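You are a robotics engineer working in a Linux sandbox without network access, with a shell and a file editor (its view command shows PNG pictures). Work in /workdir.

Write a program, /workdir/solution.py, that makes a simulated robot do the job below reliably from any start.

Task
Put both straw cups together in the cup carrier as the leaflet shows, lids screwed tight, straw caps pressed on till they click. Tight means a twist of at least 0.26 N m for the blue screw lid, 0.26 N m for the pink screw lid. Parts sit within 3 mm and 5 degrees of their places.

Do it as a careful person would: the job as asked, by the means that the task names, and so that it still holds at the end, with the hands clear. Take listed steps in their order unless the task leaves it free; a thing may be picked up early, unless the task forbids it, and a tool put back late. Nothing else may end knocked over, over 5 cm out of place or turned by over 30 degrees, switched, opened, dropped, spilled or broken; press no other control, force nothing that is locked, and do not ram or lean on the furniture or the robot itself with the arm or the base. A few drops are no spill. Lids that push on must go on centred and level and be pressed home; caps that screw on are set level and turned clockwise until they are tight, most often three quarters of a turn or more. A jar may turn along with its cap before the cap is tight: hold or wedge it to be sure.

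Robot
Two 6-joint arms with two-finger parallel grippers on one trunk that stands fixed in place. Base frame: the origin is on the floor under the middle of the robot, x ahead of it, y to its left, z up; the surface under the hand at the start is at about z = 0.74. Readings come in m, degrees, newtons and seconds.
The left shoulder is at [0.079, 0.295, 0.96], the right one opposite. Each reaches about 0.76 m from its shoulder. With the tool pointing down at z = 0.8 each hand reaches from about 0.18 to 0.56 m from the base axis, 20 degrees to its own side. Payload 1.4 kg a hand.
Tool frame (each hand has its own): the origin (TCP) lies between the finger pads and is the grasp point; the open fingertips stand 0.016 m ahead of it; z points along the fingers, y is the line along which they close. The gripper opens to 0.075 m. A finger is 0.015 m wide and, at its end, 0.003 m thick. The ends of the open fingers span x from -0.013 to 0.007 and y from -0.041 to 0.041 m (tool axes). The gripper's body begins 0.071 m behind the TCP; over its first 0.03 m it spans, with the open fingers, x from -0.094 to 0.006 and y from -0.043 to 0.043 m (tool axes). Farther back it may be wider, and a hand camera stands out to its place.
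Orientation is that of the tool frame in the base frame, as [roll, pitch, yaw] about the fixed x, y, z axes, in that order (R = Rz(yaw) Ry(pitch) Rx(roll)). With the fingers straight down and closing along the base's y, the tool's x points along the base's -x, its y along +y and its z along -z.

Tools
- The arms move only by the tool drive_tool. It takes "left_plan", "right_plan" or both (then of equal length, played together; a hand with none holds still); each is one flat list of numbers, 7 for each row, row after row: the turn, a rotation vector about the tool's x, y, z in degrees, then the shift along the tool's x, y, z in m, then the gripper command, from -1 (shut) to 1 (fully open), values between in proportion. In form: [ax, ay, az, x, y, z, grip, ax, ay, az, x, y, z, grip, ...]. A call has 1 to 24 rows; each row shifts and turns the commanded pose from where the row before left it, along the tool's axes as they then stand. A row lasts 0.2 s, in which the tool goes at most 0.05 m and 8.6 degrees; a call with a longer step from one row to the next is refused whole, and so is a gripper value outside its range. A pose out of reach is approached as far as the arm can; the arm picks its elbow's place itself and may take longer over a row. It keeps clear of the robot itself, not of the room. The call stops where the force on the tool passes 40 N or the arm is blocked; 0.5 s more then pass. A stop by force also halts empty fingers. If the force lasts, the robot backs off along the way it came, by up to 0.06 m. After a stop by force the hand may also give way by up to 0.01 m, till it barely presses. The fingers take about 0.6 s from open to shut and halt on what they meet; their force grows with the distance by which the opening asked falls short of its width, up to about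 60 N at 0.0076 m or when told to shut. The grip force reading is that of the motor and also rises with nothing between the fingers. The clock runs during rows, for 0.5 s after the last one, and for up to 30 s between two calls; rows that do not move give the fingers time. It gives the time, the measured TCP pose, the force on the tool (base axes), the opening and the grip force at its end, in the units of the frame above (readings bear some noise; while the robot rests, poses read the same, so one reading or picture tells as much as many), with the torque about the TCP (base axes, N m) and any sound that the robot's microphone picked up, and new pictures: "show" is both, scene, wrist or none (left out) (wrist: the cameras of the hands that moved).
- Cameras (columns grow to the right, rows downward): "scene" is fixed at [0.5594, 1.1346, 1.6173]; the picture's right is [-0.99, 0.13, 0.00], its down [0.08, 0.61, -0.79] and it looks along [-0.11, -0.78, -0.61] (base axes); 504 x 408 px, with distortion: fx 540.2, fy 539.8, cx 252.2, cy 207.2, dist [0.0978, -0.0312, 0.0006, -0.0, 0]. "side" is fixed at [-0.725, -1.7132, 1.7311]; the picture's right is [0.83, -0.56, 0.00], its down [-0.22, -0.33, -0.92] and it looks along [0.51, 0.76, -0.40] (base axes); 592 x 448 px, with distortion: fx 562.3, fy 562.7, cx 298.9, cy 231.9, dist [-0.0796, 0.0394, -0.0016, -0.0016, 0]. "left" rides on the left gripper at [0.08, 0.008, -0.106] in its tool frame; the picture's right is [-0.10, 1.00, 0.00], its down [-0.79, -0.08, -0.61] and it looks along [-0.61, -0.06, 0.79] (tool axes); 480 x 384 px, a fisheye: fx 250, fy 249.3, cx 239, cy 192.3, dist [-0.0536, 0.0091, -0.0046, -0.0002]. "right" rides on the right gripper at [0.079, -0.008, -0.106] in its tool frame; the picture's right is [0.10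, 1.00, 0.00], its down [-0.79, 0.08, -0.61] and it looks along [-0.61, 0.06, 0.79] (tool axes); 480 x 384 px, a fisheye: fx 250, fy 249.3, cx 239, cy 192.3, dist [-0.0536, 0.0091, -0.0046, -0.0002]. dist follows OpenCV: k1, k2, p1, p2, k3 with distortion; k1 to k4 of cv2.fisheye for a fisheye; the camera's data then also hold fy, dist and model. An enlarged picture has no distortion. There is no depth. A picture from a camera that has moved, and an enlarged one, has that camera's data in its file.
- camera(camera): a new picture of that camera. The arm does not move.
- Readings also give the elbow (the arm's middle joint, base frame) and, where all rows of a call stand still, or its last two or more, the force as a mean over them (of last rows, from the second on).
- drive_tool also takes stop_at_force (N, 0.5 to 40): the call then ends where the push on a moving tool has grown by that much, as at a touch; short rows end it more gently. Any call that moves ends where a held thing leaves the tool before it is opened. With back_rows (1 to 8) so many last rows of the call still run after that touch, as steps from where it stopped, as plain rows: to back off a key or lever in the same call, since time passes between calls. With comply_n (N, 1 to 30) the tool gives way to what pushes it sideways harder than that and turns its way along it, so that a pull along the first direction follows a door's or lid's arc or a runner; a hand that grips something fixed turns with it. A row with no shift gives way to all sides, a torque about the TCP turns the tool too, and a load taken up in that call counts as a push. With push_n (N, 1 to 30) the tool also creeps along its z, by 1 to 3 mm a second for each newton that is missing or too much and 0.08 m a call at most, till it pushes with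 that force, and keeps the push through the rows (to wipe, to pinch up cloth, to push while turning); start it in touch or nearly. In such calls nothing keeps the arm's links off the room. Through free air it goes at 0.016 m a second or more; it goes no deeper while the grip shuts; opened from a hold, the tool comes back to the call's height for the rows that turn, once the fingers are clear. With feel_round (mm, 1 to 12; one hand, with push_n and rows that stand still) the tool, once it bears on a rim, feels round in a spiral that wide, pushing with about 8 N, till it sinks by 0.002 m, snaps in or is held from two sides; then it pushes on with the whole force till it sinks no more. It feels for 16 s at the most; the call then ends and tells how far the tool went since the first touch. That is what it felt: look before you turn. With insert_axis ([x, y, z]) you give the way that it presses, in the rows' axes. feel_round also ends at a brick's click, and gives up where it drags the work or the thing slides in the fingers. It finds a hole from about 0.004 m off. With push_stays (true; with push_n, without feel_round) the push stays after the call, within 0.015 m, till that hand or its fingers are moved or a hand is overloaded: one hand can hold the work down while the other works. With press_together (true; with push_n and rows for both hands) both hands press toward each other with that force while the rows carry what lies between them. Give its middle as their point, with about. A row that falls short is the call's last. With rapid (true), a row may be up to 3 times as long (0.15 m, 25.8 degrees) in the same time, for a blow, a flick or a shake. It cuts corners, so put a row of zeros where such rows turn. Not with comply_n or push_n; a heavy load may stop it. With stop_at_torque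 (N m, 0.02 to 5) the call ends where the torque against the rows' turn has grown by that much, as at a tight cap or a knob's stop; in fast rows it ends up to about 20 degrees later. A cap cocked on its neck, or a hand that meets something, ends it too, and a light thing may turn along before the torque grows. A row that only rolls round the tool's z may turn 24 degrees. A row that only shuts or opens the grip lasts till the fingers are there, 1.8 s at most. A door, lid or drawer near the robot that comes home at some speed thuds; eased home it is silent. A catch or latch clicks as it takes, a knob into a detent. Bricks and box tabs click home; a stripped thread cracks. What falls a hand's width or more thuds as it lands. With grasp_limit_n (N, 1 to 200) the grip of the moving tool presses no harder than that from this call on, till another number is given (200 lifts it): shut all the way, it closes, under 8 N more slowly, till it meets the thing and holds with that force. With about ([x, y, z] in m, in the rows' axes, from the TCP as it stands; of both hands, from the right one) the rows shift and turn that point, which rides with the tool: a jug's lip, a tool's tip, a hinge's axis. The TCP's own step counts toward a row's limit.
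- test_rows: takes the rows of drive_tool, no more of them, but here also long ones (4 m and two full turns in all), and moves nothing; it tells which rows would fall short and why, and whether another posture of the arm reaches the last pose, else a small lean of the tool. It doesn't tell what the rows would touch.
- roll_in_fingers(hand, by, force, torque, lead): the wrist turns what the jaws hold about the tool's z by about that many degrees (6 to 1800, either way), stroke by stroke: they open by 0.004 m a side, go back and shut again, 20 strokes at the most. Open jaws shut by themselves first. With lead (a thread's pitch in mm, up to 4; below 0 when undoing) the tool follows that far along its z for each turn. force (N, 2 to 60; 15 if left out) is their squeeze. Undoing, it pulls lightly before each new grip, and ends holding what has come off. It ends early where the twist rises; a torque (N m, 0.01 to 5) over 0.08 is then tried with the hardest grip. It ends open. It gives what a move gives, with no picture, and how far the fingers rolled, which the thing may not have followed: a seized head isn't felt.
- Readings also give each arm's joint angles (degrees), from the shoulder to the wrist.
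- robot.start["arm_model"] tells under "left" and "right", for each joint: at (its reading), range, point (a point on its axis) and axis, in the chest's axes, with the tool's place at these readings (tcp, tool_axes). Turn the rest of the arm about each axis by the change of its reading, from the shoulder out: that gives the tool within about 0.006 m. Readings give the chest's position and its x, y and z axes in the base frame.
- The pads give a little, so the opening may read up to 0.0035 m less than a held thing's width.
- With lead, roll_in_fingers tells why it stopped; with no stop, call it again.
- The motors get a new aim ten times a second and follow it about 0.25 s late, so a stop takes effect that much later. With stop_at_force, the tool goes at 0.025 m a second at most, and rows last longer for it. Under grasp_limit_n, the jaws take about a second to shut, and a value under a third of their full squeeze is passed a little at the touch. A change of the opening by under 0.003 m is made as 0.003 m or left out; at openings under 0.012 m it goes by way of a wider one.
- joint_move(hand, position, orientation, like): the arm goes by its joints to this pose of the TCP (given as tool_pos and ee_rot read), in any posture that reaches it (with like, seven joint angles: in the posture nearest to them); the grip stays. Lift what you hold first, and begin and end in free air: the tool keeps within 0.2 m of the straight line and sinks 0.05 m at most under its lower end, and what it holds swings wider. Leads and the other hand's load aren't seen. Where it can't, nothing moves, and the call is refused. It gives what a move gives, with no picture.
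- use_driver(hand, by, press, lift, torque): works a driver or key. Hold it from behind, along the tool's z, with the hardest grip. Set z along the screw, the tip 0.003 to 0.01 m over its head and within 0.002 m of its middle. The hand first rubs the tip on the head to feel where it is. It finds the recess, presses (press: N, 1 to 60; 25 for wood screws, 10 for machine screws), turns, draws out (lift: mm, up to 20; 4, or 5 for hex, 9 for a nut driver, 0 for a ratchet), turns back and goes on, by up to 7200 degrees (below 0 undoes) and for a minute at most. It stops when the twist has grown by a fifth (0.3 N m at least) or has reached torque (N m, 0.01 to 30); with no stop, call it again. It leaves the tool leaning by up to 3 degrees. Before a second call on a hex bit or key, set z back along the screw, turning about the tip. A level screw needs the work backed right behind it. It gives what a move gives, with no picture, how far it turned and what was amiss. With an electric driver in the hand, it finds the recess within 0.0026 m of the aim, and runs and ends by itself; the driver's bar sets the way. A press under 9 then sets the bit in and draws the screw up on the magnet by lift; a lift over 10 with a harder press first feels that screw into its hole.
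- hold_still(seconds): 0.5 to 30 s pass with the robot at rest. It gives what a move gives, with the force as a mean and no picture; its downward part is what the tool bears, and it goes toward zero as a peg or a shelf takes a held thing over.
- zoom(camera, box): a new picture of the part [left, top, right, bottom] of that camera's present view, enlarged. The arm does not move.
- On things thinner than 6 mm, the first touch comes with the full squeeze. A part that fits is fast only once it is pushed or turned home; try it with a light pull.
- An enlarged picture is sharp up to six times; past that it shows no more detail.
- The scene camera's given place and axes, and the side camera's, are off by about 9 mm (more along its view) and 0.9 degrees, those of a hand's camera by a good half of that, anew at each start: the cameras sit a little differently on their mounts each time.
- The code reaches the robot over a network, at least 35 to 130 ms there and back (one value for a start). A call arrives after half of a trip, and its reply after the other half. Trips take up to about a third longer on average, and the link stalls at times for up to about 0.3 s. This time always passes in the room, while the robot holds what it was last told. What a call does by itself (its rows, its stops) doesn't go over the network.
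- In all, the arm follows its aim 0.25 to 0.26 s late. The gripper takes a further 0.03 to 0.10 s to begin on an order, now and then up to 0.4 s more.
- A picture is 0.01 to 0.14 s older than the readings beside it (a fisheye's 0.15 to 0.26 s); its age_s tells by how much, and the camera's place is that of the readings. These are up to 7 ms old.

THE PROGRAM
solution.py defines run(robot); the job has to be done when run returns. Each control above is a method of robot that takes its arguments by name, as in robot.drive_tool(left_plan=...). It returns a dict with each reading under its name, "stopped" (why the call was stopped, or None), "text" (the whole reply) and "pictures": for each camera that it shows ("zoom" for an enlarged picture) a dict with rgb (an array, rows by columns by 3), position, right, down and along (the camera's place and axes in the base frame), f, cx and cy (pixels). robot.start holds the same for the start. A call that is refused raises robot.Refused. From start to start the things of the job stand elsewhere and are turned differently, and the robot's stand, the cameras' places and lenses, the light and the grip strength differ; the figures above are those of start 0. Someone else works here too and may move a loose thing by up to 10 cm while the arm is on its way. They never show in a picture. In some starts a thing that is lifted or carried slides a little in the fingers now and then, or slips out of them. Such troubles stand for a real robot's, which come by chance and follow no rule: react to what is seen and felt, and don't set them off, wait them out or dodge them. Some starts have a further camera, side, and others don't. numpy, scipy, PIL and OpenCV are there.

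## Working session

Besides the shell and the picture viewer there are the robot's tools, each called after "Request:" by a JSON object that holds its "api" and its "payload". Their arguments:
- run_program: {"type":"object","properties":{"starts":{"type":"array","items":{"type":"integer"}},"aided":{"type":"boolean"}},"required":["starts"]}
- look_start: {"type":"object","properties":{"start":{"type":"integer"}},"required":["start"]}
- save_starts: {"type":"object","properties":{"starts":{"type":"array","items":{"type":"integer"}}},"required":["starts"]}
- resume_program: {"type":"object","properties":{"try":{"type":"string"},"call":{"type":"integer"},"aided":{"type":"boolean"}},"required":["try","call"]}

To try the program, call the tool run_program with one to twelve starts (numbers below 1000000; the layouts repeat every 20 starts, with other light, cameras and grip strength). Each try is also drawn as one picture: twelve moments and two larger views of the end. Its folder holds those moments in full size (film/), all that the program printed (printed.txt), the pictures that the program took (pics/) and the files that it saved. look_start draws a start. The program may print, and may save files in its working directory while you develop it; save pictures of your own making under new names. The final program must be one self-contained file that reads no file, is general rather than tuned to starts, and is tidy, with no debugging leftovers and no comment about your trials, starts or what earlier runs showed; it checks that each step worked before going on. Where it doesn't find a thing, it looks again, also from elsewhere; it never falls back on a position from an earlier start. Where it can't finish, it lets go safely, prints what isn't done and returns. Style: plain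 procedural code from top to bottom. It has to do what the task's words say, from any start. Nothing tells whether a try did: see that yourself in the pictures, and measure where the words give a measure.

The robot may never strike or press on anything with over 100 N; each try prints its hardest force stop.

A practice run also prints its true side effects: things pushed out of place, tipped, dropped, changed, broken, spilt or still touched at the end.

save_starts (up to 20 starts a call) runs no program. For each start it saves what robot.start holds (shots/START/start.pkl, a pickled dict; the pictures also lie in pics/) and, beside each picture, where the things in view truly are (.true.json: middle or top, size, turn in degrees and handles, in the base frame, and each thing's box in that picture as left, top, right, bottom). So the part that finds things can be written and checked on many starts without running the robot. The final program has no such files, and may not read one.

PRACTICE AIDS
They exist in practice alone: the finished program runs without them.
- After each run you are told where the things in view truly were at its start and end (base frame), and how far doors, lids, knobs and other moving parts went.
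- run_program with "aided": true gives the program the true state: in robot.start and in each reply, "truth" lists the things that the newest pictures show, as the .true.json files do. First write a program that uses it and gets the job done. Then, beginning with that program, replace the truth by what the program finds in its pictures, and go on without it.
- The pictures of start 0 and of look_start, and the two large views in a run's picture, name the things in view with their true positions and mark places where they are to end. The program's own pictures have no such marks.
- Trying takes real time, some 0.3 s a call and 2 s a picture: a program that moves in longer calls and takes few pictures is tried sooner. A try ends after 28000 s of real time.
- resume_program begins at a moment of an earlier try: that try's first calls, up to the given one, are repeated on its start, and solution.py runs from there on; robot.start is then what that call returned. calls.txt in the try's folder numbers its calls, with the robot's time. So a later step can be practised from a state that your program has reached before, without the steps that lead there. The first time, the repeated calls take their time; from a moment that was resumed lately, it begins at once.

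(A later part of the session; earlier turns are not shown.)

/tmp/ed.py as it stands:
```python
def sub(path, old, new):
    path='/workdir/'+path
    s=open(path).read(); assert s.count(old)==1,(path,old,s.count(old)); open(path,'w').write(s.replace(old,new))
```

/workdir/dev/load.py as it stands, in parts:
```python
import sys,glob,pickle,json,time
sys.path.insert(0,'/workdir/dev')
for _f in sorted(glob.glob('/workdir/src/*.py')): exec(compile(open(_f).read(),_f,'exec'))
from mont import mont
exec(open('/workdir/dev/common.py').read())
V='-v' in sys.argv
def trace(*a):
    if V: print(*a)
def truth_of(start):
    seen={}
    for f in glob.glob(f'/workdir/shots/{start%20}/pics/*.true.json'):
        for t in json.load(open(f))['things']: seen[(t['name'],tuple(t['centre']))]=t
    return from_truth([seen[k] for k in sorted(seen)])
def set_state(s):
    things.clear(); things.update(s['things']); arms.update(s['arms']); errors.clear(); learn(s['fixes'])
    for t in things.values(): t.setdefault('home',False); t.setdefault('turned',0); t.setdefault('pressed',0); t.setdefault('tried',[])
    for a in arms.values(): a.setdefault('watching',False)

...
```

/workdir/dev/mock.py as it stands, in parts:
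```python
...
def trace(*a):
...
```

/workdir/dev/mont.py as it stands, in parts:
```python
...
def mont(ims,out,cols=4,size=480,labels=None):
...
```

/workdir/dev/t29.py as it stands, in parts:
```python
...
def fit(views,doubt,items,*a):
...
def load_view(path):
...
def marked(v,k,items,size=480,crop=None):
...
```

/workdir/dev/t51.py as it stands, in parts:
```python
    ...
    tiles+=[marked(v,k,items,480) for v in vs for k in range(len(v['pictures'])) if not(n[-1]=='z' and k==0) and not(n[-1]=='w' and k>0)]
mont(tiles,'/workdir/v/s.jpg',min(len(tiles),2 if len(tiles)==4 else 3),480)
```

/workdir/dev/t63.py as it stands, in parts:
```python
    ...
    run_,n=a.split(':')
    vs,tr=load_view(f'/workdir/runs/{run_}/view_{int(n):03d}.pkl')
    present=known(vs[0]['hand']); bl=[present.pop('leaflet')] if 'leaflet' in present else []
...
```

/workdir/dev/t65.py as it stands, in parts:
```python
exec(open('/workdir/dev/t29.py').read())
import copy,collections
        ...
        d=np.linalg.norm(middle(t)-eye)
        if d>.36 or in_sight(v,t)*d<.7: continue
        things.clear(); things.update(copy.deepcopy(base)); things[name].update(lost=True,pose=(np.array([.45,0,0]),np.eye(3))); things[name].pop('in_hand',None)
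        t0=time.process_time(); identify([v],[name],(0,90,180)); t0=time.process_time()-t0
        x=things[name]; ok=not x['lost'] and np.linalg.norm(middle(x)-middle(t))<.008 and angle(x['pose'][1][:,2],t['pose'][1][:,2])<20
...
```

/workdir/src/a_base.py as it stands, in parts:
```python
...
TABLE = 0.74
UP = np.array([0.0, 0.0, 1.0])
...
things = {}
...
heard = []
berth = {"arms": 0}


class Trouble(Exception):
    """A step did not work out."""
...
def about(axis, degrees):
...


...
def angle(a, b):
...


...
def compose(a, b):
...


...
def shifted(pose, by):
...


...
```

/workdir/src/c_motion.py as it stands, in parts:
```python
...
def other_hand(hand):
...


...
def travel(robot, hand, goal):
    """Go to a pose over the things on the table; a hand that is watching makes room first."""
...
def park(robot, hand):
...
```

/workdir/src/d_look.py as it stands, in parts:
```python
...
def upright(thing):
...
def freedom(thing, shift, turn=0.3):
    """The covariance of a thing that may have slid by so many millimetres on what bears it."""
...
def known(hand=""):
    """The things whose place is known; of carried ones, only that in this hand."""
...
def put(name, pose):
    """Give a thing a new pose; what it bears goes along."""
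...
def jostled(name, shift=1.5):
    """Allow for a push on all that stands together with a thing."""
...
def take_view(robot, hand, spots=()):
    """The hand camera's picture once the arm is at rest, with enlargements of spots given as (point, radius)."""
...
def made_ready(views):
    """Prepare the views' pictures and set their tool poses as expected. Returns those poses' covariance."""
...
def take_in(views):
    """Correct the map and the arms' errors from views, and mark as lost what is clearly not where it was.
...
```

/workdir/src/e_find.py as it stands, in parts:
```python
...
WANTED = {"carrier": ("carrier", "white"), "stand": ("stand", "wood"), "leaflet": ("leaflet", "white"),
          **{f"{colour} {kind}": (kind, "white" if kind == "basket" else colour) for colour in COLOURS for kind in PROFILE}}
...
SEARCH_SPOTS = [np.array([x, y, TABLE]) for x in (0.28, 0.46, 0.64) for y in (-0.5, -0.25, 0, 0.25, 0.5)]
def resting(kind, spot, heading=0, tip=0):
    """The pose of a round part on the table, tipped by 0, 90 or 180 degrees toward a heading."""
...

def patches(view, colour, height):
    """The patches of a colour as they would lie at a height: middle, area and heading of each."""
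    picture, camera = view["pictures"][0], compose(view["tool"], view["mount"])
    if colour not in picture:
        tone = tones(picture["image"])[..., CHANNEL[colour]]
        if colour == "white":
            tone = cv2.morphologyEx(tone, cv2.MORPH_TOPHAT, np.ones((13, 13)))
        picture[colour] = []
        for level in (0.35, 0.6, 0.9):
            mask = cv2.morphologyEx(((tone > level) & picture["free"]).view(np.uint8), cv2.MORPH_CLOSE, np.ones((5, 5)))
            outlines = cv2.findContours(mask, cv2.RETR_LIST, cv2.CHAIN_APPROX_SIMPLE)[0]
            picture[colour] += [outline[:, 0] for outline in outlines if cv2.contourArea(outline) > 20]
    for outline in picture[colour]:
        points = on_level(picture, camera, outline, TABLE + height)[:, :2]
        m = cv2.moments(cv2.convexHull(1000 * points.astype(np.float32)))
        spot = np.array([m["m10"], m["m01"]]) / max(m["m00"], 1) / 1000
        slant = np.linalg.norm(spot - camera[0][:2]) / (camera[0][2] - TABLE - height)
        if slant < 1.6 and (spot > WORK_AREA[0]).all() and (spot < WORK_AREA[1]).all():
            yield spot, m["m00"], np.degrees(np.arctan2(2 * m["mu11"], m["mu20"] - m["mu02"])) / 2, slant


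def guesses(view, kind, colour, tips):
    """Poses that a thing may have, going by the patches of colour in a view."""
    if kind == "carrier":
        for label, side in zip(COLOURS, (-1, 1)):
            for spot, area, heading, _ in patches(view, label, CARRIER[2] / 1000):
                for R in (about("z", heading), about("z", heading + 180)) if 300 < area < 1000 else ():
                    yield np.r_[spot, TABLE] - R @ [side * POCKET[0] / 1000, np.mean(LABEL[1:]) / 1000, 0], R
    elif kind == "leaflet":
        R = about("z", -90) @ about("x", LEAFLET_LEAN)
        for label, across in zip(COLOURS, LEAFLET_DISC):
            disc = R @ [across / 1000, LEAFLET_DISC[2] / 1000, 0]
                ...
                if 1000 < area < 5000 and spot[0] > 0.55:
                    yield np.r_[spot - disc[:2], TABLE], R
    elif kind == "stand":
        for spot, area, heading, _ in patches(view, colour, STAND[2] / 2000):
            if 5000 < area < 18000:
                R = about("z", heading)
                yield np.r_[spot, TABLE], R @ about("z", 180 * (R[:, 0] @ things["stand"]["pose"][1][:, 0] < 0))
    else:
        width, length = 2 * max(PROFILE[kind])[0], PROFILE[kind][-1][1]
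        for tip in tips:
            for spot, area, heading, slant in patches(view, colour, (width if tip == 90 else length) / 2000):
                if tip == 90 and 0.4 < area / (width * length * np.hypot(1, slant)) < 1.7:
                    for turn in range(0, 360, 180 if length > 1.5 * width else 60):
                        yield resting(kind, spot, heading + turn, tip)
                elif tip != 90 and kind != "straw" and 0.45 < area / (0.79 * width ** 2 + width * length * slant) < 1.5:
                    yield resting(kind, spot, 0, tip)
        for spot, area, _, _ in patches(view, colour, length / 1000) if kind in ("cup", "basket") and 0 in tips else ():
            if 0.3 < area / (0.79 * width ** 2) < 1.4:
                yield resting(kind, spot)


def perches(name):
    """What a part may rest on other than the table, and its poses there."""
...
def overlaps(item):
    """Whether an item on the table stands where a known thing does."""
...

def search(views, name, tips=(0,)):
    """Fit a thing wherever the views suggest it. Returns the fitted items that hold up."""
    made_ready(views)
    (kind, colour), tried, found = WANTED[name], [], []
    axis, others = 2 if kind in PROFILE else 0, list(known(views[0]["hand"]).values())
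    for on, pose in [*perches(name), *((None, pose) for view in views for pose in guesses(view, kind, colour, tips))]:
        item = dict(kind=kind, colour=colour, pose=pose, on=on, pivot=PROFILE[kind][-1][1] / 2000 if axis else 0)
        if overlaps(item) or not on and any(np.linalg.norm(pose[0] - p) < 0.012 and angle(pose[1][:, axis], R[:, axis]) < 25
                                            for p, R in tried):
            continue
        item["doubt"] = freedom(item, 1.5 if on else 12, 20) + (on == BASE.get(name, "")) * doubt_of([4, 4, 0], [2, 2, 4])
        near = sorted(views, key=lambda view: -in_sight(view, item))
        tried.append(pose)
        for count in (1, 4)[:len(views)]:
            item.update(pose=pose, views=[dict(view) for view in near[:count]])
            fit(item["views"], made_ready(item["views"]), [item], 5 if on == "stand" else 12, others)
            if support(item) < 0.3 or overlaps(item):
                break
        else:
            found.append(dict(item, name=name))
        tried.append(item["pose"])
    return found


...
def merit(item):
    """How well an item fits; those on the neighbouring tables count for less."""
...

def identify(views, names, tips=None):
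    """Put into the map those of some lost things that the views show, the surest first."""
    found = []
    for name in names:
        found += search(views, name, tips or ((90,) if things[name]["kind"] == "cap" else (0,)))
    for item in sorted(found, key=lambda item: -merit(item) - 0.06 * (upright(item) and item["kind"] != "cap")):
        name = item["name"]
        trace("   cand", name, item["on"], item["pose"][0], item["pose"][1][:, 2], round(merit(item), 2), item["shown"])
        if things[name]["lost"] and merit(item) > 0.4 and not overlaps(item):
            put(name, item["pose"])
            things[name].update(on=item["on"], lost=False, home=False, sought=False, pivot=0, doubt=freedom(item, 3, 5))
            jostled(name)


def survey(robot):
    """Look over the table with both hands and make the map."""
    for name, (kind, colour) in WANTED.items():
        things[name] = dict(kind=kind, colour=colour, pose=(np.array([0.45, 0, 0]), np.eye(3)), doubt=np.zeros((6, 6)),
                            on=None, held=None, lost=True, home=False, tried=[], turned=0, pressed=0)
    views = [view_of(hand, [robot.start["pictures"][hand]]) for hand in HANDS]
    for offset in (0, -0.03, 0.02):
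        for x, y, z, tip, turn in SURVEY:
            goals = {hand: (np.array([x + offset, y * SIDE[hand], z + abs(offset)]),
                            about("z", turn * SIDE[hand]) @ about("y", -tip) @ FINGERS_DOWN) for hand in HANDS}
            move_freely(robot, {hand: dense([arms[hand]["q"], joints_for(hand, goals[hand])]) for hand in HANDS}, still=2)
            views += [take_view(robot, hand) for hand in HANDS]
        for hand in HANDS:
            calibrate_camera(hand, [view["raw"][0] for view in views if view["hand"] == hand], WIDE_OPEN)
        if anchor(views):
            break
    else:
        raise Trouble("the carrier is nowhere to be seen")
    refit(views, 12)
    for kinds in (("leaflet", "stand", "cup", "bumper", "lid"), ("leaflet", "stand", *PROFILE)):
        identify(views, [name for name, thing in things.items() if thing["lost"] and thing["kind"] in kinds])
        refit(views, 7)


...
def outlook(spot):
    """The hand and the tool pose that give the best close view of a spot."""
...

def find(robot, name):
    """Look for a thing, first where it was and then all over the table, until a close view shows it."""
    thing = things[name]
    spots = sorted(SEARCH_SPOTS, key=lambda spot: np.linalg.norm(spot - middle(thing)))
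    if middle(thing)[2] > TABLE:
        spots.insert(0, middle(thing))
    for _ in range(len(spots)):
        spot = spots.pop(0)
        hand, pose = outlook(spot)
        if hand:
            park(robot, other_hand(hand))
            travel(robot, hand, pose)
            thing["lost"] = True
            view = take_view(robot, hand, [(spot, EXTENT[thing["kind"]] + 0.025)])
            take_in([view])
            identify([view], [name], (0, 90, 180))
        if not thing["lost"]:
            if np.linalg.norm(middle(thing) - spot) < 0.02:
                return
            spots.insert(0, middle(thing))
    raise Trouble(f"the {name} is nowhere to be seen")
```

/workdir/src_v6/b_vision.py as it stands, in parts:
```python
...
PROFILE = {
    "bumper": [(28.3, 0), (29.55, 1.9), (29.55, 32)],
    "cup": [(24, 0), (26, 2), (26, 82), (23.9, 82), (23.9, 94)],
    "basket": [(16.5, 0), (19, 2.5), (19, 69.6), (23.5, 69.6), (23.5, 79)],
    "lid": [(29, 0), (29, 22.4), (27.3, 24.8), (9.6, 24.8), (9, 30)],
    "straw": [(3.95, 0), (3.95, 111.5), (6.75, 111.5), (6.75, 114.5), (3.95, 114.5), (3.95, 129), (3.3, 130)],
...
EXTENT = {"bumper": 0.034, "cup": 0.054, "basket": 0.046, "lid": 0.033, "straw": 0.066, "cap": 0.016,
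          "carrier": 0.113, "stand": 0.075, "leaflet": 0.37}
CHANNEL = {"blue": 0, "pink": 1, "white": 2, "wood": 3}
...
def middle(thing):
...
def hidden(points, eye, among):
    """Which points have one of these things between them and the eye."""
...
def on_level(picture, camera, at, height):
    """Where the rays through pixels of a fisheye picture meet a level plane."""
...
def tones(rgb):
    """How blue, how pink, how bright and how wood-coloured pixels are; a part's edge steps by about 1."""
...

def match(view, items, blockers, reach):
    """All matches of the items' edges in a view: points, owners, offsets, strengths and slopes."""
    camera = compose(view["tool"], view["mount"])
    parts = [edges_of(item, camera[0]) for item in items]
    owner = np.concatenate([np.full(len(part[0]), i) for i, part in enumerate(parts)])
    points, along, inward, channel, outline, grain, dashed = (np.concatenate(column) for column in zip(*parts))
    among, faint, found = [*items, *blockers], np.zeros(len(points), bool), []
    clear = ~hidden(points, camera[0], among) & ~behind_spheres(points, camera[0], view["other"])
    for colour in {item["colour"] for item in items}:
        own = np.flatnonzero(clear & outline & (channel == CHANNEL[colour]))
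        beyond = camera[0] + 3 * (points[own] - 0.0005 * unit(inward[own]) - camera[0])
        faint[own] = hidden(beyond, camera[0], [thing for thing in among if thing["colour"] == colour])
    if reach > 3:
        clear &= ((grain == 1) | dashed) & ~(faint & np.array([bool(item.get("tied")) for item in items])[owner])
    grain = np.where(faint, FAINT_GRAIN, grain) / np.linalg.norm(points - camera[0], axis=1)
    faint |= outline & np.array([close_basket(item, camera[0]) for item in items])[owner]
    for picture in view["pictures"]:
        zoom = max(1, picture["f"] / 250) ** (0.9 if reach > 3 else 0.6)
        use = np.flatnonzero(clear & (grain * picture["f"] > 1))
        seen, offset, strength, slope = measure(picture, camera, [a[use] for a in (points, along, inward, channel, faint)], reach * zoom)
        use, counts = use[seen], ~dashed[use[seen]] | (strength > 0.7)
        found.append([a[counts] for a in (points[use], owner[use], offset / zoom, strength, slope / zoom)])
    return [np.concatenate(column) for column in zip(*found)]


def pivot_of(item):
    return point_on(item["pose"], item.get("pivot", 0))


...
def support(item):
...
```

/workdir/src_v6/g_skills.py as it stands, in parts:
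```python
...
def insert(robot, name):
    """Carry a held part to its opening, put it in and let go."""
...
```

```bash
cd /workdir; export OMP_NUM_THREADS=1 OPENBLAS_NUM_THREADS=1; python3 - <<'P'
exec(open('/tmp/ed.py').read())
sub('src/e_find.py','''def patches(view, colour, height):
    """The patches of a colour as they would lie at a height: middle, area and heading of each."""
    picture, camera = view["pictures"][0], compose(view["tool"], view["mount"])
    if colour not in picture:
        tone = tones(picture["image"])[..., CHANNEL[colour]]
        if colour == "white":
            tone = cv2.morphologyEx(tone, cv2.MORPH_TOPHAT, np.ones((13, 13)))
        picture[colour] = []
        for level in (0.35, 0.6, 0.9):
            mask = cv2.morphologyEx(((tone > level) & picture["free"]).view(np.uint8), cv2.MORPH_CLOSE, np.ones((5, 5)))
''','''def colour_map(picture, colour):
    tone = tones(picture["image"])[..., CHANNEL[colour]]
    return picture["free"] * (cv2.morphologyEx(tone, cv2.MORPH_TOPHAT, np.ones((13, 13))) if colour == "white" else tone)


def patches(view, colour, height):
    """The patches of a colour as they would lie at a height: middle, area and heading of each."""
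    picture, camera = view["pictures"][0], compose(view["tool"], view["mount"])
    if colour not in picture:
        tone, picture[colour] = colour_map(picture, colour), []
        for level in (0.35, 0.6, 0.9):
            mask = cv2.morphologyEx((tone > level).view(np.uint8), cv2.MORPH_CLOSE, np.ones((5, 5)))
''')
sub('src/e_find.py','''def guesses(view, kind, colour, tips):
    """Poses that a thing may have, going by the patches of colour in a view."""
''','''def guesses(view, kind, colour):
    """Poses that a thing may have at the start, going by the patches of colour in a view."""
''')
sub('src/e_find.py','''    else:
        width, length = 2 * max(PROFILE[kind])[0], PROFILE[kind][-1][1]
        for tip in tips:
            for spot, area, heading, slant in patches(view, colour, (width if tip == 90 else length) / 2000):
                if tip == 90 and 0.4 < area / (width * length * np.hypot(1, slant)) < 1.7:
                    for turn in range(0, 360, 180 if length > 1.5 * width else 60):
                        yield resting(kind, spot, heading + turn, tip)
                elif tip != 90 and kind != "straw" and 0.45 < area / (0.79 * width ** 2 + width * length * slant) < 1.5:
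                    yield resting(kind, spot, 0, tip)
        for spot, area, _, _ in patches(view, colour, length / 1000) if kind in ("cup", "basket") and 0 in tips else ():
            if 0.3 < area / (0.79 * width ** 2) < 1.4:
                yield resting(kind, spot)

''','''    elif kind == "cap":
        yield from lying_guesses(view, kind, colour)
    elif kind != "straw":
        width, length = 2 * max(PROFILE[kind])[0], PROFILE[kind][-1][1]
        for spot, area, _, slant in patches(view, colour, length / 2000):
            if 0.45 < area / (0.79 * width ** 2 + width * length * slant) < 1.5:
                yield resting(kind, spot)
        for spot, area, _, _ in patches(view, colour, length / 1000) if kind in ("cup", "basket") else ():
            if 0.3 < area / (0.79 * width ** 2) < 1.4:
                yield resting(kind, spot)


def lying_guesses(view, kind, colour):
    width, length = 2 * max(PROFILE[kind])[0], PROFILE[kind][-1][1]
    for spot, area, heading, slant in patches(view, colour, width / 2000):
        if 0.4 < area / (width * length * np.hypot(1, slant)) < 1.7:
            for turn in range(0, 360, 180 if length > 1.5 * width else 60):
                yield resting(kind, spot, heading + turn, 90)


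def wider_guesses(view, name):
    """More poses for a thing that was lost: as it last was, lying, or on either end wherever its colour shows."""
    (kind, colour), (p, R), last = WANTED[name], things[name]["pose"], middle(things[name])
    if kind not in PROFILE:
        yield p, R
        return
    for turn in (0, 180):
        yield resting(kind, last, np.degrees(np.arctan2(R[1, 2], R[0, 2])) + turn, 90)
    yield from lying_guesses(view, kind, colour)
    picture, camera = view["pictures"][0], compose(view["tool"], view["mount"])
    at, height = np.argwhere(colour_map(picture, colour) > 0.5)[::3, ::-1], TABLE + PROFILE[kind][-1][1] / 2000
    points = on_level(picture, camera, at, height)
    points = points[(np.linalg.norm(points - camera[0], axis=1) < 0.36) & ~hidden(points, camera[0], known().values())]
    cells, counts = np.unique(np.round(points[:, :2] / 0.016), axis=0, return_counts=True)
    for spot, tip in product([last, *0.016 * cells[np.argsort(-counts)[:50]]], (0, 180) if kind != "straw" else ()):
        yield resting(kind, spot, 0, tip)

''')
sub('src/e_find.py','''def search(views, name, tips=(0,)):''','''def search(views, name, more=()):''')
sub('src/e_find.py','''    for on, pose in [*perches(name), *((None, pose) for view in views for pose in guesses(view, kind, colour, tips))]:
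''','''    poses = [pose for view in views for pose in guesses(view, kind, colour)]
    for on, pose in [*perches(name), *((None, pose) for pose in [*poses, *more])]:
''')
sub('src/e_find.py','''def identify(views, names, tips=None):
    """Put into the map those of some lost things that the views show, the surest first."""
    found = []
    for name in names:
        found += search(views, name, tips or ((90,) if things[name]["kind"] == "cap" else (0,)))
    for item in sorted(found, key=lambda item: -merit(item) - 0.06 * (upright(item) and item["kind"] != "cap")):
''','''def identify(views, names, more=()):
    """Put into the map those of some lost things that the views show, the surest first."""
    found = [item for name in names for item in search(views, name, more)]
    for item in sorted(found, key=lambda item: -merit(item) - 0.06 * (upright(item) and item["kind"] != "cap")):
''')
sub('src/e_find.py','''identify([view], [name], (0, 90, 180))''','''identify([view], [name], wider_guesses(view, name))''')
sub('dev/t65.py',"identify([v],[name],(0,90,180))","identify([v],[name],wider_guesses(v,name))")
P
time (python3 dev/t65.py 2 025_start54 024_start51 026_start57 -l > /tmp/a.txt & python3 dev/t65.py 2 025_start65 024_start52 026_start46 -l > /tmp/b.txt; wait); cat /tmp/a.txt /tmp/b.txt | cut -c1-220
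```

```text
025_start54 19 blue cap 0.35 65 lost
025_start54 78 blue cap 0.34 62 lost
025_start54 83 blue basket 0.35 76 lost
025_start54 83 blue cap 0.32 69 lost
025_start54 173 blue cap 0.33 59 lost
025_start54 205 blue cap 0.34 54 ('wrong', array([4., 3., 2.]), 177)
025_start54 311 blue cap 0.35 50 lost
025_start54 402 blue cap 0.29 47 lost
025_start54 419 blue cap 0.28 48 lost
025_start54 459 blue cap 0.26 49 ('wrong', array([5., 2., 2.]), 179)
025_start54 518 blue cap 0.29 53 lost
025_start54 586 blue cap 0.16 64 lost
025_start54 606 blue cap 0.15 64 lost
024_start51 61 pink bumper 0.16 59 ('wrong', array([-0., -0.,  0.]), 180)
024_start51 209 blue cap 0.35 48 ('wrong', array([ 5., -2.,  1.]), 179)
024_start51 247 blue cap 0.21 64 lost
024_start51 309 blue cap 0.27 46 ('wrong', array([ 4., -2.,  1.]), 180)
024_start51 376 blue cap 0.27 59 lost
024_start51 389 blue cap 0.27 59 lost
024_start51 401 blue cap 0.27 59 lost
024_start51 719 pink cap 0.15 73 lost
026_start57 50 pink basket 0.21 53 ('wrong', array([ 9.,  6., -0.]), 0)
026_start57 212 blue cap 0.28 59 lost
026_start57 274 pink cap 0.35 45 lost
026_start57 336 pink cap 0.26 27 ('wrong', array([ 0., -0., -0.]), 180)
026_start57 645 pink cap 0.14 73 lost
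bumper 6 ok 0.83 wrong 0.17 time 2.13
cap 39 ok 0.41 wrong 0.13 time 0.67
basket 14 ok 0.86 wrong 0.07 time 2.62
lid 16 ok 1.0 wrong 0.0 time 1.55
cup 7 ok 1.0 wrong 0.0 time 3.03
025_start65 19 blue cap 0.31 60 lost
025_start65 46 blue cap 0.29 57 ('wrong', array([5., 2., 1.]), 180)
025_start65 293 blue cap 0.33 47 lost
025_start65 354 blue cap 0.33 44 lost
025_start65 383 blue cap 0.35 49 lost
025_start65 487 pink cap 0.35 56 lost
025_start65 561 blue cap 0.14 80 lost
025_start65 674 blue cap 0.14 73 lost
025_start65 804 pink cap 0.15 80 lost
024_start52 19 blue cap 0.3 59 lost
024_start52 49 blue cap 0.32 61 lost
024_start52 54 pink bumper 0.15 41 ('wrong', array([0., 0., 1.]), 180)
024_start52 54 pink cap 0.24 60 lost
024_start52 184 pink cap 0.25 61 lost
024_start52 222 blue cap 0.19 59 lost
024_start52 256 blue cap 0.36 50 lost
024_start52 300 blue cap 0.34 62 lost
024_start52 311 blue cap 0.35 62 lost
024_start52 490 pink cap 0.36 45 lost
024_start52 566 blue cap 0.15 60 lost
026_start46 19 blue bumper 0.18 38 ('wrong', array([ 0., -1.,  0.]), 180)
026_start46 49 blue basket 0.14 43 lost
026_start46 49 pink bumper 0.14 22 ('wrong', array([0., 0., 0.]), 180)
026_start46 149 pink cap 0.29 36 ('wrong', array([-1.,  0.,  0.]), 173)
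026_start46 253 pink cap 0.29 35 ('wrong', array([ 0., -2.,  0.]), 174)
026_start46 272 blue cap 0.36 48 ('wrong', array([1., 1., 1.]), 176)
026_start46 278 pink basket 0.34 46 lost
026_start46 305 pink cap 0.29 36 ('wrong', array([-1.,  0.,  0.]), 174)
026_start46 330 pink basket 0.34 46 lost
026_start46 357 pink cap 0.3 36 ('wrong', array([-1.,  1.,  0.]), 174)
026_start46 376 blue cap 0.36 48 ('wrong', array([1., 1., 1.]), 169)
026_start46 382 pink basket 0.34 46 lost
026_start46 486 pink basket 0.34 46 lost
026_start46 513 pink cap 0.29 36 ('wrong', array([-1.,  1.,  0.]), 176)
026_start46 532 blue lid 0.27 31 ('wrong', array([-2.,  2.,  1.]), 180)
026_start46 565 pink cap 0.29 36 ('wrong', array([-1.,  1.,  1.]), 176)
bumper 7 ok 0.57 wrong 0.43 time 1.97
cap 46 ok 0.41 wrong 0.2 time 0.73
cup 7 ok 1.0 wrong 0.0 time 2.35
lid 49 ok 0.98 wrong 0.02 time 1.96
basket 33 ok 0.85 wrong 0.0 time 2.61
real	4m57.502s
user	7m34.052s
sys	0m0.927s
```

```bash
cd /workdir; export OMP_NUM_THREADS=1 OPENBLAS_NUM_THREADS=1; cat > dev/t66.py <<'P'
exec(open('/workdir/dev/t29.py').read())
tiles=[]
for a in sys.argv[1:]:
    run_,n,name=a.split(':'); name=name.replace('_',' ')
    vs,tr=load_view(f'/workdir/runs/{run_}/view_{int(n):03d}.pkl'); vs=vs[:1]; take_in(vs); made_ready(vs); v=vs[0]
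    t=dict(things[name]); things[name].update(lost=True)
    F=sorted(search([v],name,wider_guesses(v,name)),key=lambda i:-merit(i))
    print(a,[(round(i['pose'][1][2,2]),round(merit(i),2),int(i['shown'][0]),round(1000*np.linalg.norm(middle(i)-middle(t)))) for i in F[:4]])
    for up in (1,-1):
        i=next((i for i in F if i['pose'][1][2,2]*up>.7),None)
        if i: w=i['views'][0]; tiles.append(marked(w,len(w['pictures'])-1,[i],400))
mont(tiles,'/workdir/v/s.jpg',4,400)
P
python3 dev/t66.py 024_start51:61:pink_bumper 024_start52:54:pink_bumper 026_start46:19:blue_bumper 026_start46:49:pink_bumper 026_start46:532:blue_lid 026_start46:49:blue_basket
```

```text
024_start51:61:pink_bumper [(-1, 0.72, 176, 0), (-1, 0.71, 176, 1), (-1, 0.71, 176, 0), (-1, 0.71, 176, 0)]
024_start52:54:pink_bumper [(-1, 0.65, 88, 1), (-1, 0.64, 88, 1), (-1, 0.64, 88, 1), (-1, 0.64, 88, 1)]
026_start46:19:blue_bumper [(-1, 0.76, 176, 1), (-1, 0.75, 176, 0), (-1, 0.75, 176, 0), (-1, 0.75, 176, 0)]
026_start46:49:pink_bumper [(-1, 0.57, 88, 1), (-1, 0.57, 88, 0), (-1, 0.55, 88, 0), (-1, 0.55, 88, 1)]
026_start46:532:blue_lid [(-1, 0.62, 104, 3), (-1, 0.61, 104, 3), (-1, 0.61, 104, 3), (-1, 0.6, 104, 3)]
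026_start46:49:blue_basket [(1, 0.65, 119, 1), (-1, 0.36, 78, 26), (-1, 0.35, 83, 1), (1, 0.34, 80, 64)]
```

View /workdir/v/s.jpg

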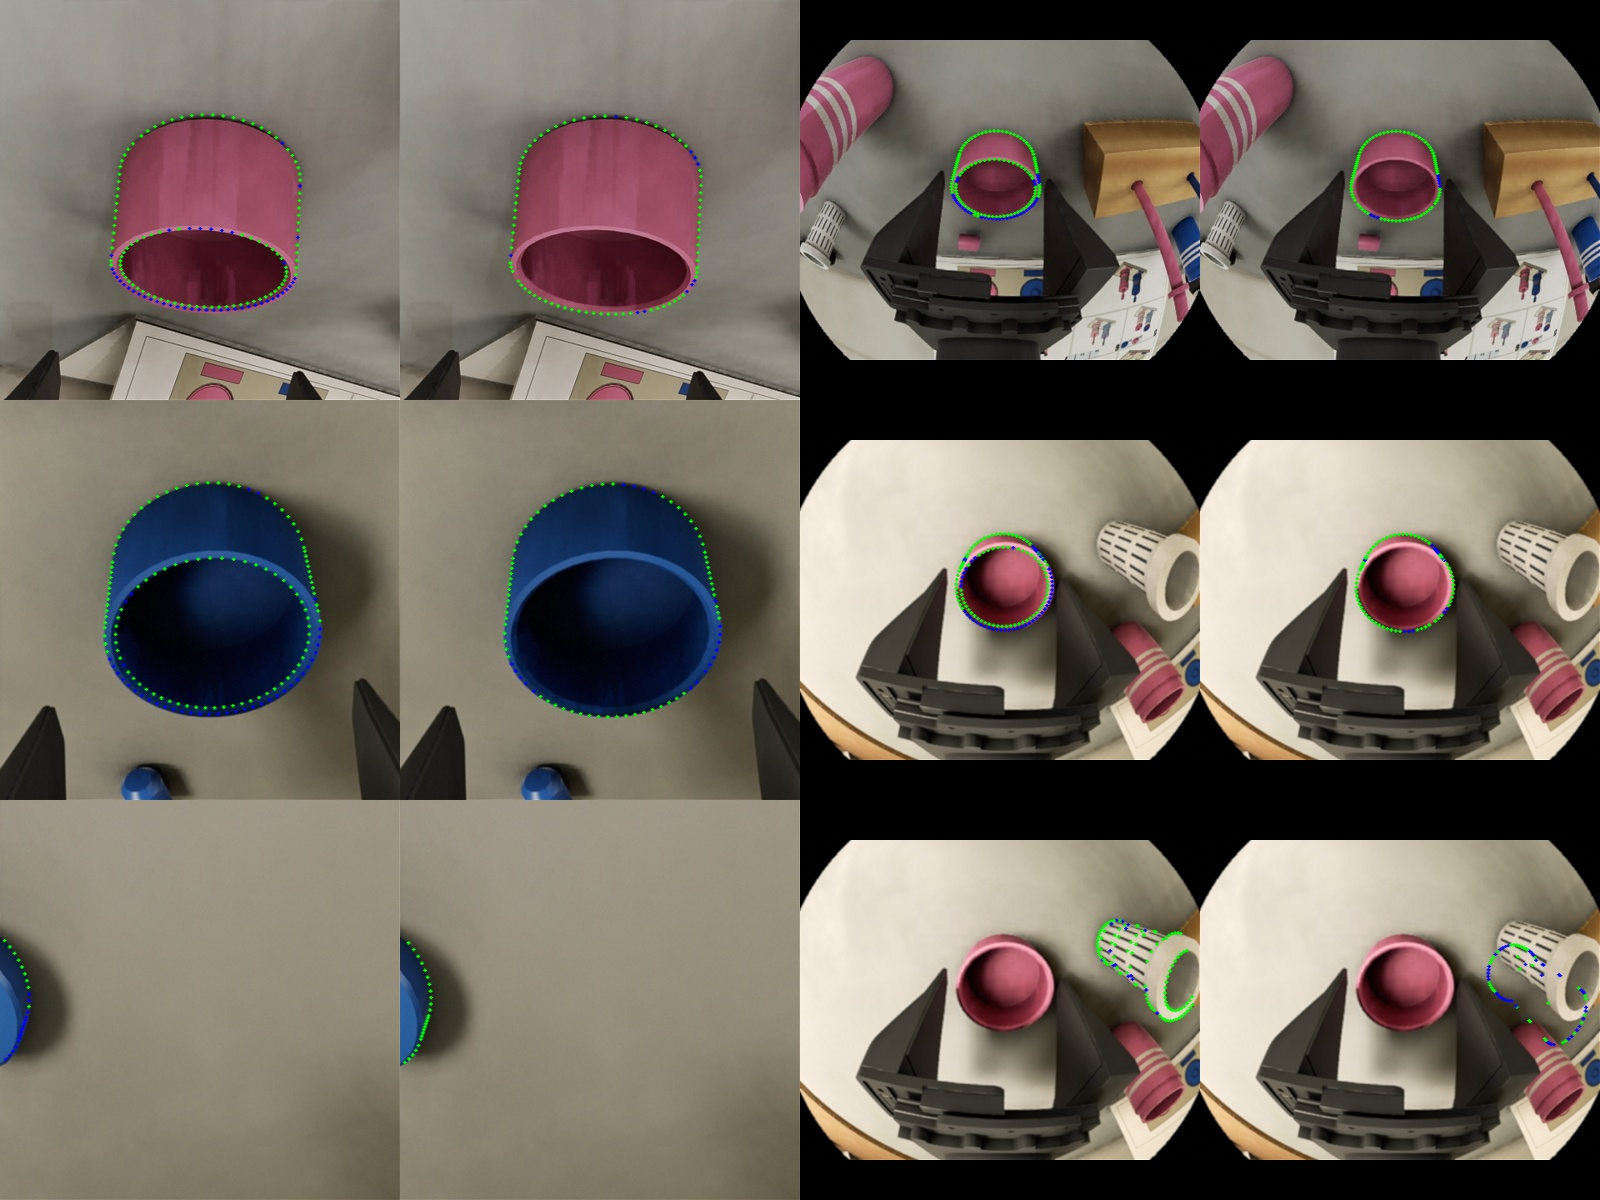

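```bash
cd /workdir; export OMP_NUM_THREADS=1 OPENBLAS_NUM_THREADS=1; python3 - <<'P'
exec(open('/tmp/ed.py').read())
s=open('/workdir/src/e_find.py').read()
a=s.index('def identify(views'); b=s.index('def survey(robot)')
s=s[:a]+'''def adopt(item):
    name = item["name"]
    put(name, item["pose"])
    things[name].update(on=item["on"], lost=False, home=False, sought=False, pivot=0, doubt=freedom(item, 3, 5))
    jostled(name)


def identify(views, names):
    """Put into the map those of some lost things that the views show, the surest first."""
    for item in sorted([item for name in names for item in search(views, name)], key=merit, reverse=True):
        trace("   cand", item["name"], item["on"], item["pose"][0], item["pose"][1][:, 2], round(merit(item), 2), item["shown"])
        if things[item["name"]]["lost"] and merit(item) > 0.4 and not overlaps(item):
            adopt(item)


'''+s[b:]
a=s.index('def find(robot, name)')
s=s[:a]+'''def likeliest(view, name):
    """The fitted item that best explains what a view shows of a lost thing, if there is one."""
    found = [item for item in search([view], name, wider_guesses(view, name)) if merit(item) > 0.25]
    return max(found, key=lambda item: (item["fitting"] - 0.45 * item["shown"]).sum(), default=None)


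def find(robot, name):
    """Look for a thing, first where it was and then all over the table, until a close view shows it."""
    thing, visited = things[name], []
    spots = SEARCH_SPOTS + chance.uniform(-0.04, 0.04, 3) * [1, 1, 0]
    spots = sorted(spots, key=lambda spot: np.linalg.norm(spot - middle(thing)))
    if middle(thing)[2] > TABLE:
        spots.insert(0, middle(thing))
    while spots and len(visited) < 25:
        spot = spots.pop(0)
        visited.append(spot)
        hand, pose = outlook(spot)
        if hand:
            park(robot, other_hand(hand))
            travel(robot, hand, pose)
            thing["lost"] = True
            view = take_view(robot, hand, [(spot, EXTENT[thing["kind"]] + 0.025)])
            take_in([view])
            item = likeliest(view, name)
            trace("   cand", name, *([item["on"], item["pose"][0], item["pose"][1][:, 2], round(merit(item), 2), item["shown"]] if item else []))
            if item and merit(item) > 0.4:
                adopt(item)
            elif item and cdist([middle(item)], visited).min() > 0.03:
                spots.insert(0, middle(item))
        if not thing["lost"]:
            if np.linalg.norm(middle(thing) - spot) < 0.02:
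                return
            spots.insert(0, middle(thing))
    raise Trouble(f"the {name} is nowhere to be seen")

'''
open('/workdir/src/e_find.py','w').write(s)
sub('src/a_base.py','berth = {"arms": 0}\n','berth = {"arms": 0}\nchance = np.random.default_rng(0)\n')
sub('dev/t65.py',"identify([v],[name],wider_guesses(v,name));","it=likeliest(v,name); it and adopt(it);")
sub('dev/t65.py',"if d>.36 or","if d>.33 or angle(eye-middle(t),UP)>56 or")
P
time (python3 dev/t65.py 1 025_start54 024_start51 026_start57 -l > /tmp/a.txt & python3 dev/t65.py 2 025_start65 024_start52 026_start46 023_start63 023_start67 021_start42 -l > /tmp/b.txt; wait); cat /tmp/a.txt /tmp/b.txt | cut -c1-220
```

```text
025_start54 176 blue basket 0.16 51 ('wrong', array([ -86., -110.,   -1.]), 180)
025_start54 222 pink basket 0.16 50 ('wrong', array([12., -6.,  0.]), 180)
025_start54 335 blue cap 0.31 54 ('wrong', array([4., 2., 1.]), 178)
025_start54 348 blue cap 0.31 55 ('wrong', array([4., 2., 1.]), 178)
025_start54 402 blue cap 0.29 47 lost
025_start54 411 blue cap 0.29 48 ('wrong', array([5., 2., 5.]), 90)
025_start54 419 blue cap 0.28 48 ('wrong', array([21., 45.,  5.]), 90)
025_start54 456 blue cap 0.28 42 ('wrong', array([4., 2., 2.]), 180)
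025_start54 459 blue cap 0.26 49 ('wrong', array([5., 2., 2.]), 179)
024_start51 105 blue cap 0.12 52 ('wrong', array([ 4., -2.,  1.]), 179)
024_start51 309 blue cap 0.27 46 ('wrong', array([ 4., -2.,  1.]), 180)
024_start51 373 blue cap 0.29 52 ('wrong', array([ 0., -1.,  1.]), 179)
024_start51 416 blue cap 0.25 43 ('wrong', array([0., 0., 2.]), 178)
026_start57 50 pink basket 0.21 53 ('wrong', array([ 9.,  6., -0.]), 0)
026_start57 176 blue lid 0.25 23 ('wrong', array([-2., -1., -0.]), 180)
026_start57 336 pink cap 0.26 27 ('wrong', array([ 0., -0., -0.]), 180)
bumper 7 ok 1.0 wrong 0.0 time 2.13
basket 19 ok 0.84 wrong 0.16 time 2.67
lid 18 ok 0.94 wrong 0.06 time 1.5
cup 10 ok 1.0 wrong 0.0 time 2.69
cap 46 ok 0.74 wrong 0.24 time 0.78
024_start52 154 blue basket 0.15 48 ('wrong', array([ 1.,  5., -1.]), 180)
026_start46 49 blue basket 0.14 43 ('wrong', array([ 22., -14.,  -1.]), 180)
026_start46 49 pink bumper 0.14 22 ('wrong', array([0., 0., 0.]), 180)
026_start46 149 pink cap 0.29 36 ('wrong', array([-1.,  0.,  0.]), 173)
026_start46 220 blue lid 0.27 31 ('wrong', array([-2.,  3.,  0.]), 180)
026_start46 253 pink cap 0.29 35 ('wrong', array([ 0., -2.,  0.]), 174)
026_start46 305 pink cap 0.29 36 ('wrong', array([-1.,  0.,  0.]), 174)
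026_start46 357 pink cap 0.3 36 ('wrong', array([-1.,  1.,  0.]), 174)
026_start46 428 blue lid 0.27 31 ('wrong', array([-2.,  2.,  0.]), 180)
026_start46 513 pink cap 0.29 36 ('wrong', array([-1.,  1.,  0.]), 176)
026_start46 532 blue lid 0.27 31 ('wrong', array([-2.,  2.,  1.]), 180)
026_start46 565 pink cap 0.29 36 ('wrong', array([-1.,  1.,  1.]), 176)
023_start63 155 blue basket 0.19 41 ('wrong', array([-4.,  3., -1.]), 180)
023_start67 429 blue cap 0.27 48 ('wrong', array([-1., -1.,  1.]), 180)
023_start67 484 pink cap 0.32 45 ('wrong', array([ 36., 249.,   2.]), 90)
023_start67 635 blue cap 0.16 56 ('wrong', array([5., 2., 0.]), 180)
021_start42 50 pink cap 0.2 56 lost
021_start42 74 pink cap 0.21 39 ('wrong', array([1., 0., 0.]), 179)
021_start42 216 pink cap 0.24 44 ('wrong', array([-1.,  0.,  2.]), 180)
021_start42 304 pink cap 0.18 44 ('wrong', array([1., 5., 0.]), 180)
021_start42 374 pink cap 0.3 41 ('wrong', array([0., 1., 1.]), 179)
021_start42 493 pink cap 0.28 36 ('wrong', array([0., 0., 1.]), 179)
bumper 12 ok 0.92 wrong 0.08 time 2.03
cup 9 ok 1.0 wrong 0.0 time 2.36
lid 33 ok 0.91 wrong 0.09 time 1.77
basket 29 ok 0.9 wrong 0.1 time 2.65
cap 40 ok 0.62 wrong 0.35 time 0.72
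real	4m57.200s
user	8m41.763s
sys	0m1.167s
```

```bash
cd /workdir; export OMP_NUM_THREADS=1 OPENBLAS_NUM_THREADS=1; python3 - <<'P'
s=open('/workdir/dev/t66.py').read()
s=s.replace("t=dict(things[name]); things[name].update(lost=True)","t=dict(things[name]); things[name].update(lost=True,pose=(np.array([.45,0,0]),np.eye(3))); things[name].pop('in_hand',None)")
s=s.replace("for i in F[:4]])","for up in(1,-1) for i in [i for i in F if i['pose'][1][2,2]*up>.7][:2]])").replace("int(i['shown'][0]),","int(i['fitting'][0]),int(i['shown'][0]),")
open('/workdir/dev/t66.py','w').write(s)
P
python3 dev/t66.py 025_start54:222:pink_basket 024_start52:154:blue_basket 023_start63:155:blue_basket 026_start46:49:blue_basket 026_start57:176:blue_lid 026_start46:49:pink_bumper
```

```text
025_start54:222:pink_basket [(1, 0.33, 62, 146, 5), (1, 0.3, 54, 139, 6), (-1, 0.41, 55, 94, 13), (-1, 0.35, 47, 96, 18)]
024_start52:154:blue_basket [(1, 0.4, 73, 141, 8), (1, 0.33, 59, 138, 14), (-1, 0.39, 53, 96, 6), (-1, 0.38, 53, 101, 14)]
023_start63:155:blue_basket [(1, 0.41, 109, 227, 40), (1, 0.36, 28, 37, 182), (-1, 0.48, 114, 199, 5), (-1, 0.41, 93, 186, 27)]
026_start46:49:blue_basket [(1, 0.34, 41, 80, 64), (1, 0.32, 42, 90, 5), (-1, 0.36, 43, 78, 26), (-1, 0.33, 39, 79, 3)]
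026_start57:176:blue_lid [(1, 0.49, 55, 73, 1), (1, 0.48, 54, 73, 1), (-1, 0.5, 42, 44, 2), (-1, 0.5, 42, 44, 2)]
026_start46:49:pink_bumper [(1, 0.5, 93, 147, 0), (-1, 0.57, 73, 88, 1), (-1, 0.57, 73, 88, 0)]
```

View /workdir/v/s.jpg

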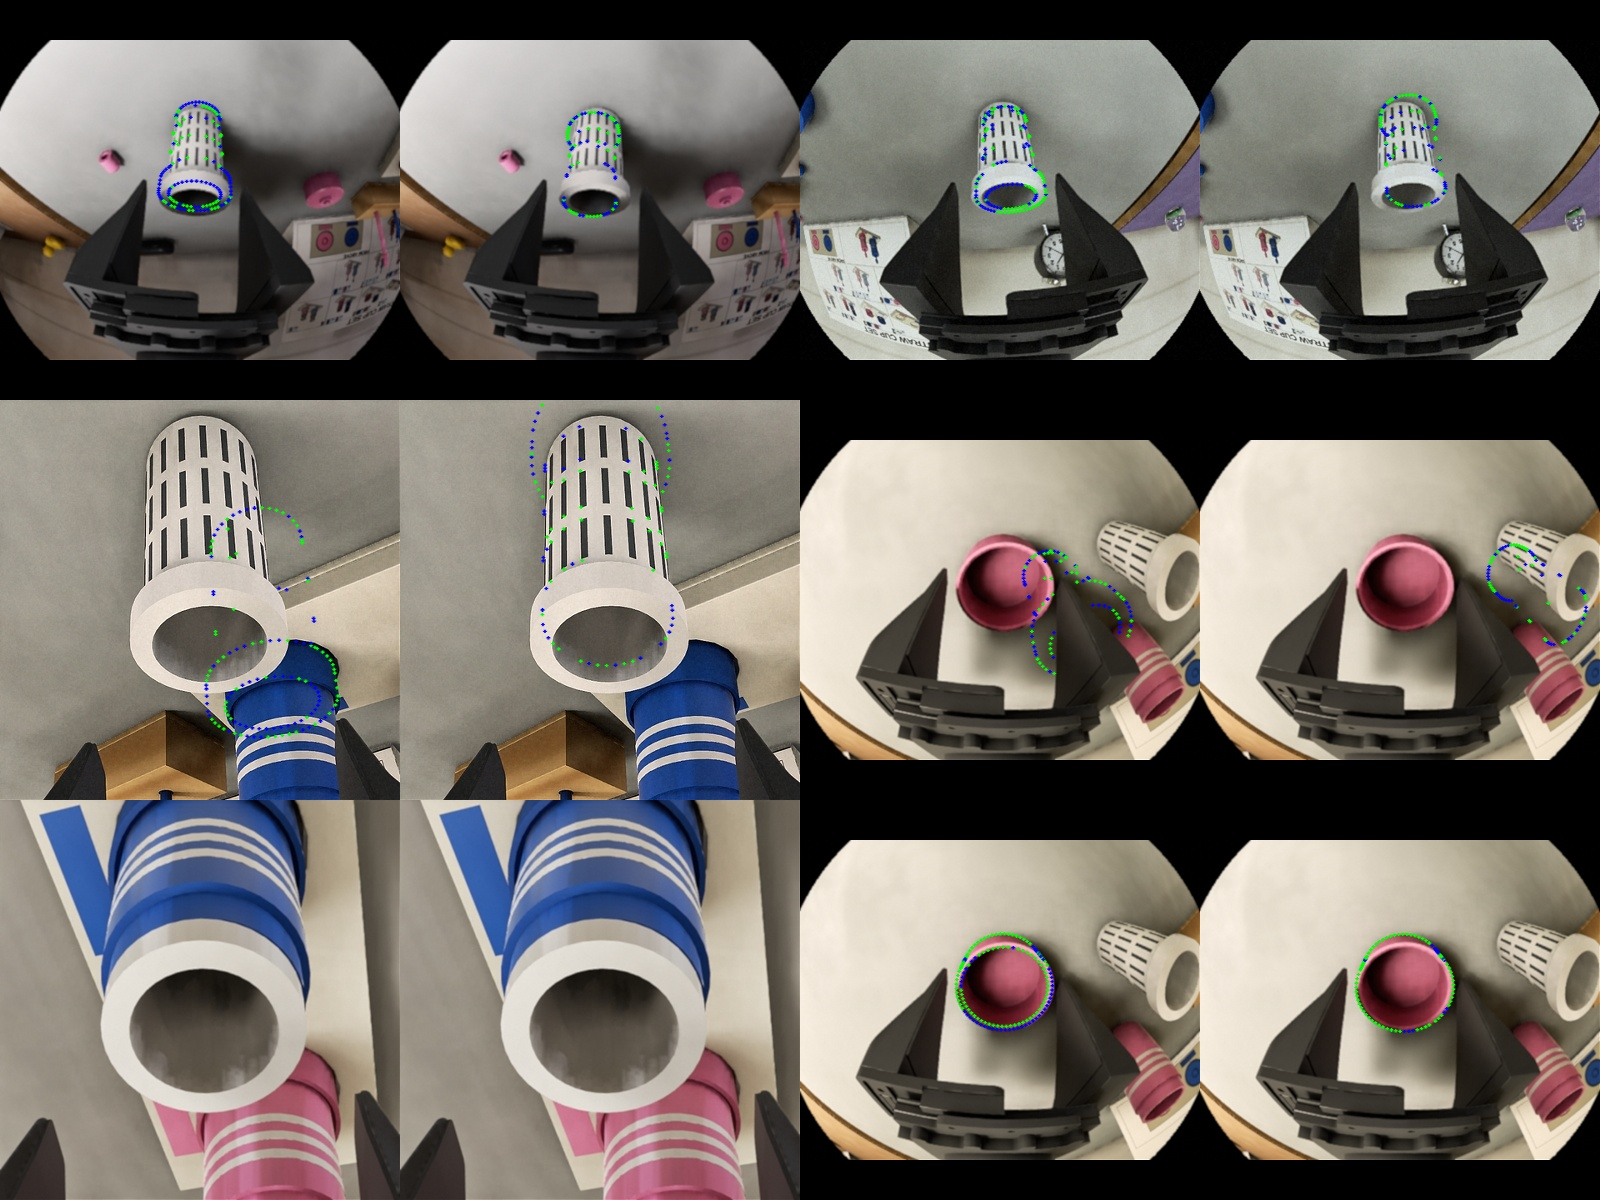

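```bash
cd /workdir; export OMP_NUM_THREADS=1 OPENBLAS_NUM_THREADS=1; cat > dev/t67.py <<'P'
exec(open('/workdir/dev/t29.py').read())
import inspect
src=open('/workdir/src/b_vision.py').read(); a=src.index('def match('); M=src[a:src.index('def pivot_of')]
variants={'now':M,'nodash>7':M.replace('((grain == 1) | dashed)','((grain == 1) | dashed & (reach < 7))'),
 'nodash,sign>7':M.replace('((grain == 1) | dashed)','((grain == 1) | dashed & (reach < 7))').replace('faint |= outline &','faint |= (reach < 7) & outline &')}
cases=[]
for a in '025_start54:222:pink_basket 024_start52:154:blue_basket 023_start63:155:blue_basket 026_start46:49:blue_basket 025_start54:176:blue_basket 026_start57:50:pink_basket 024_start51:215:pink_basket 025_start65:160:blue_basket 026_start46:137:blue_basket'.split():
    run_,n,name=a.split(':'); name=name.replace('_',' ')
    vs,tr=load_view(f'/workdir/runs/{run_}/view_{int(n):03d}.pkl'); vs=vs[:1]; exec(M); take_in(vs); d=made_ready(vs); t=dict(things[name]); things[name]['lost']=True
    out=[]
    for k,m in variants.items():
        exec(m)
        for w in (12,16):
            ok=[];sup=[]
            for r in (.006,.011):
                c=0
                for th in range(0,360,45):
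                    it=dict(kind='basket',colour='white',on=None,pivot=.04,pose=shifted(t['pose'],r*about('z',th)[:,0])); it['doubt']=freedom(it,12,20)
                    fit([dict(vs[0])],d,[it],w,list(known().values())); g=np.linalg.norm(middle(it)-middle(t))<.0035; c+=g; sup.append((g,support(it)))
                ok.append(c)
            out.append(f"{ok[0]}{ok[1]}")
    print(a,' '.join(out),'support true',round(np.median([s for g,s in sup if g] or [0]),2),'false max',round(max([s for g,s in sup if not g] or [0]),2),flush=True)
P
python3 dev/t67.py
```

```text
025_start54:222:pink_basket 85 88 85 88 88 88 support true 0.77 false max 0
024_start52:154:blue_basket 87 88 86 88 88 88 support true 0.83 false max 0
023_start63:155:blue_basket 86 88 87 88 88 88 support true 0.83 false max 0
026_start46:49:blue_basket 81 86 85 86 86 87 support true 0.87 false max 0.32
025_start54:176:blue_basket 86 88 84 88 86 88 support true 0.91 false max 0
026_start57:50:pink_basket 84 85 64 53 65 53 support true 0.83 false max 0.66
024_start51:215:pink_basket 87 88 87 88 88 88 support true 0.9 false max 0
025_start65:160:blue_basket 84 87 87 88 87 88 support true 0.8 false max 0
026_start46:137:blue_basket 88 88 88 88 88 88 support true 0.86 false max 0
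```

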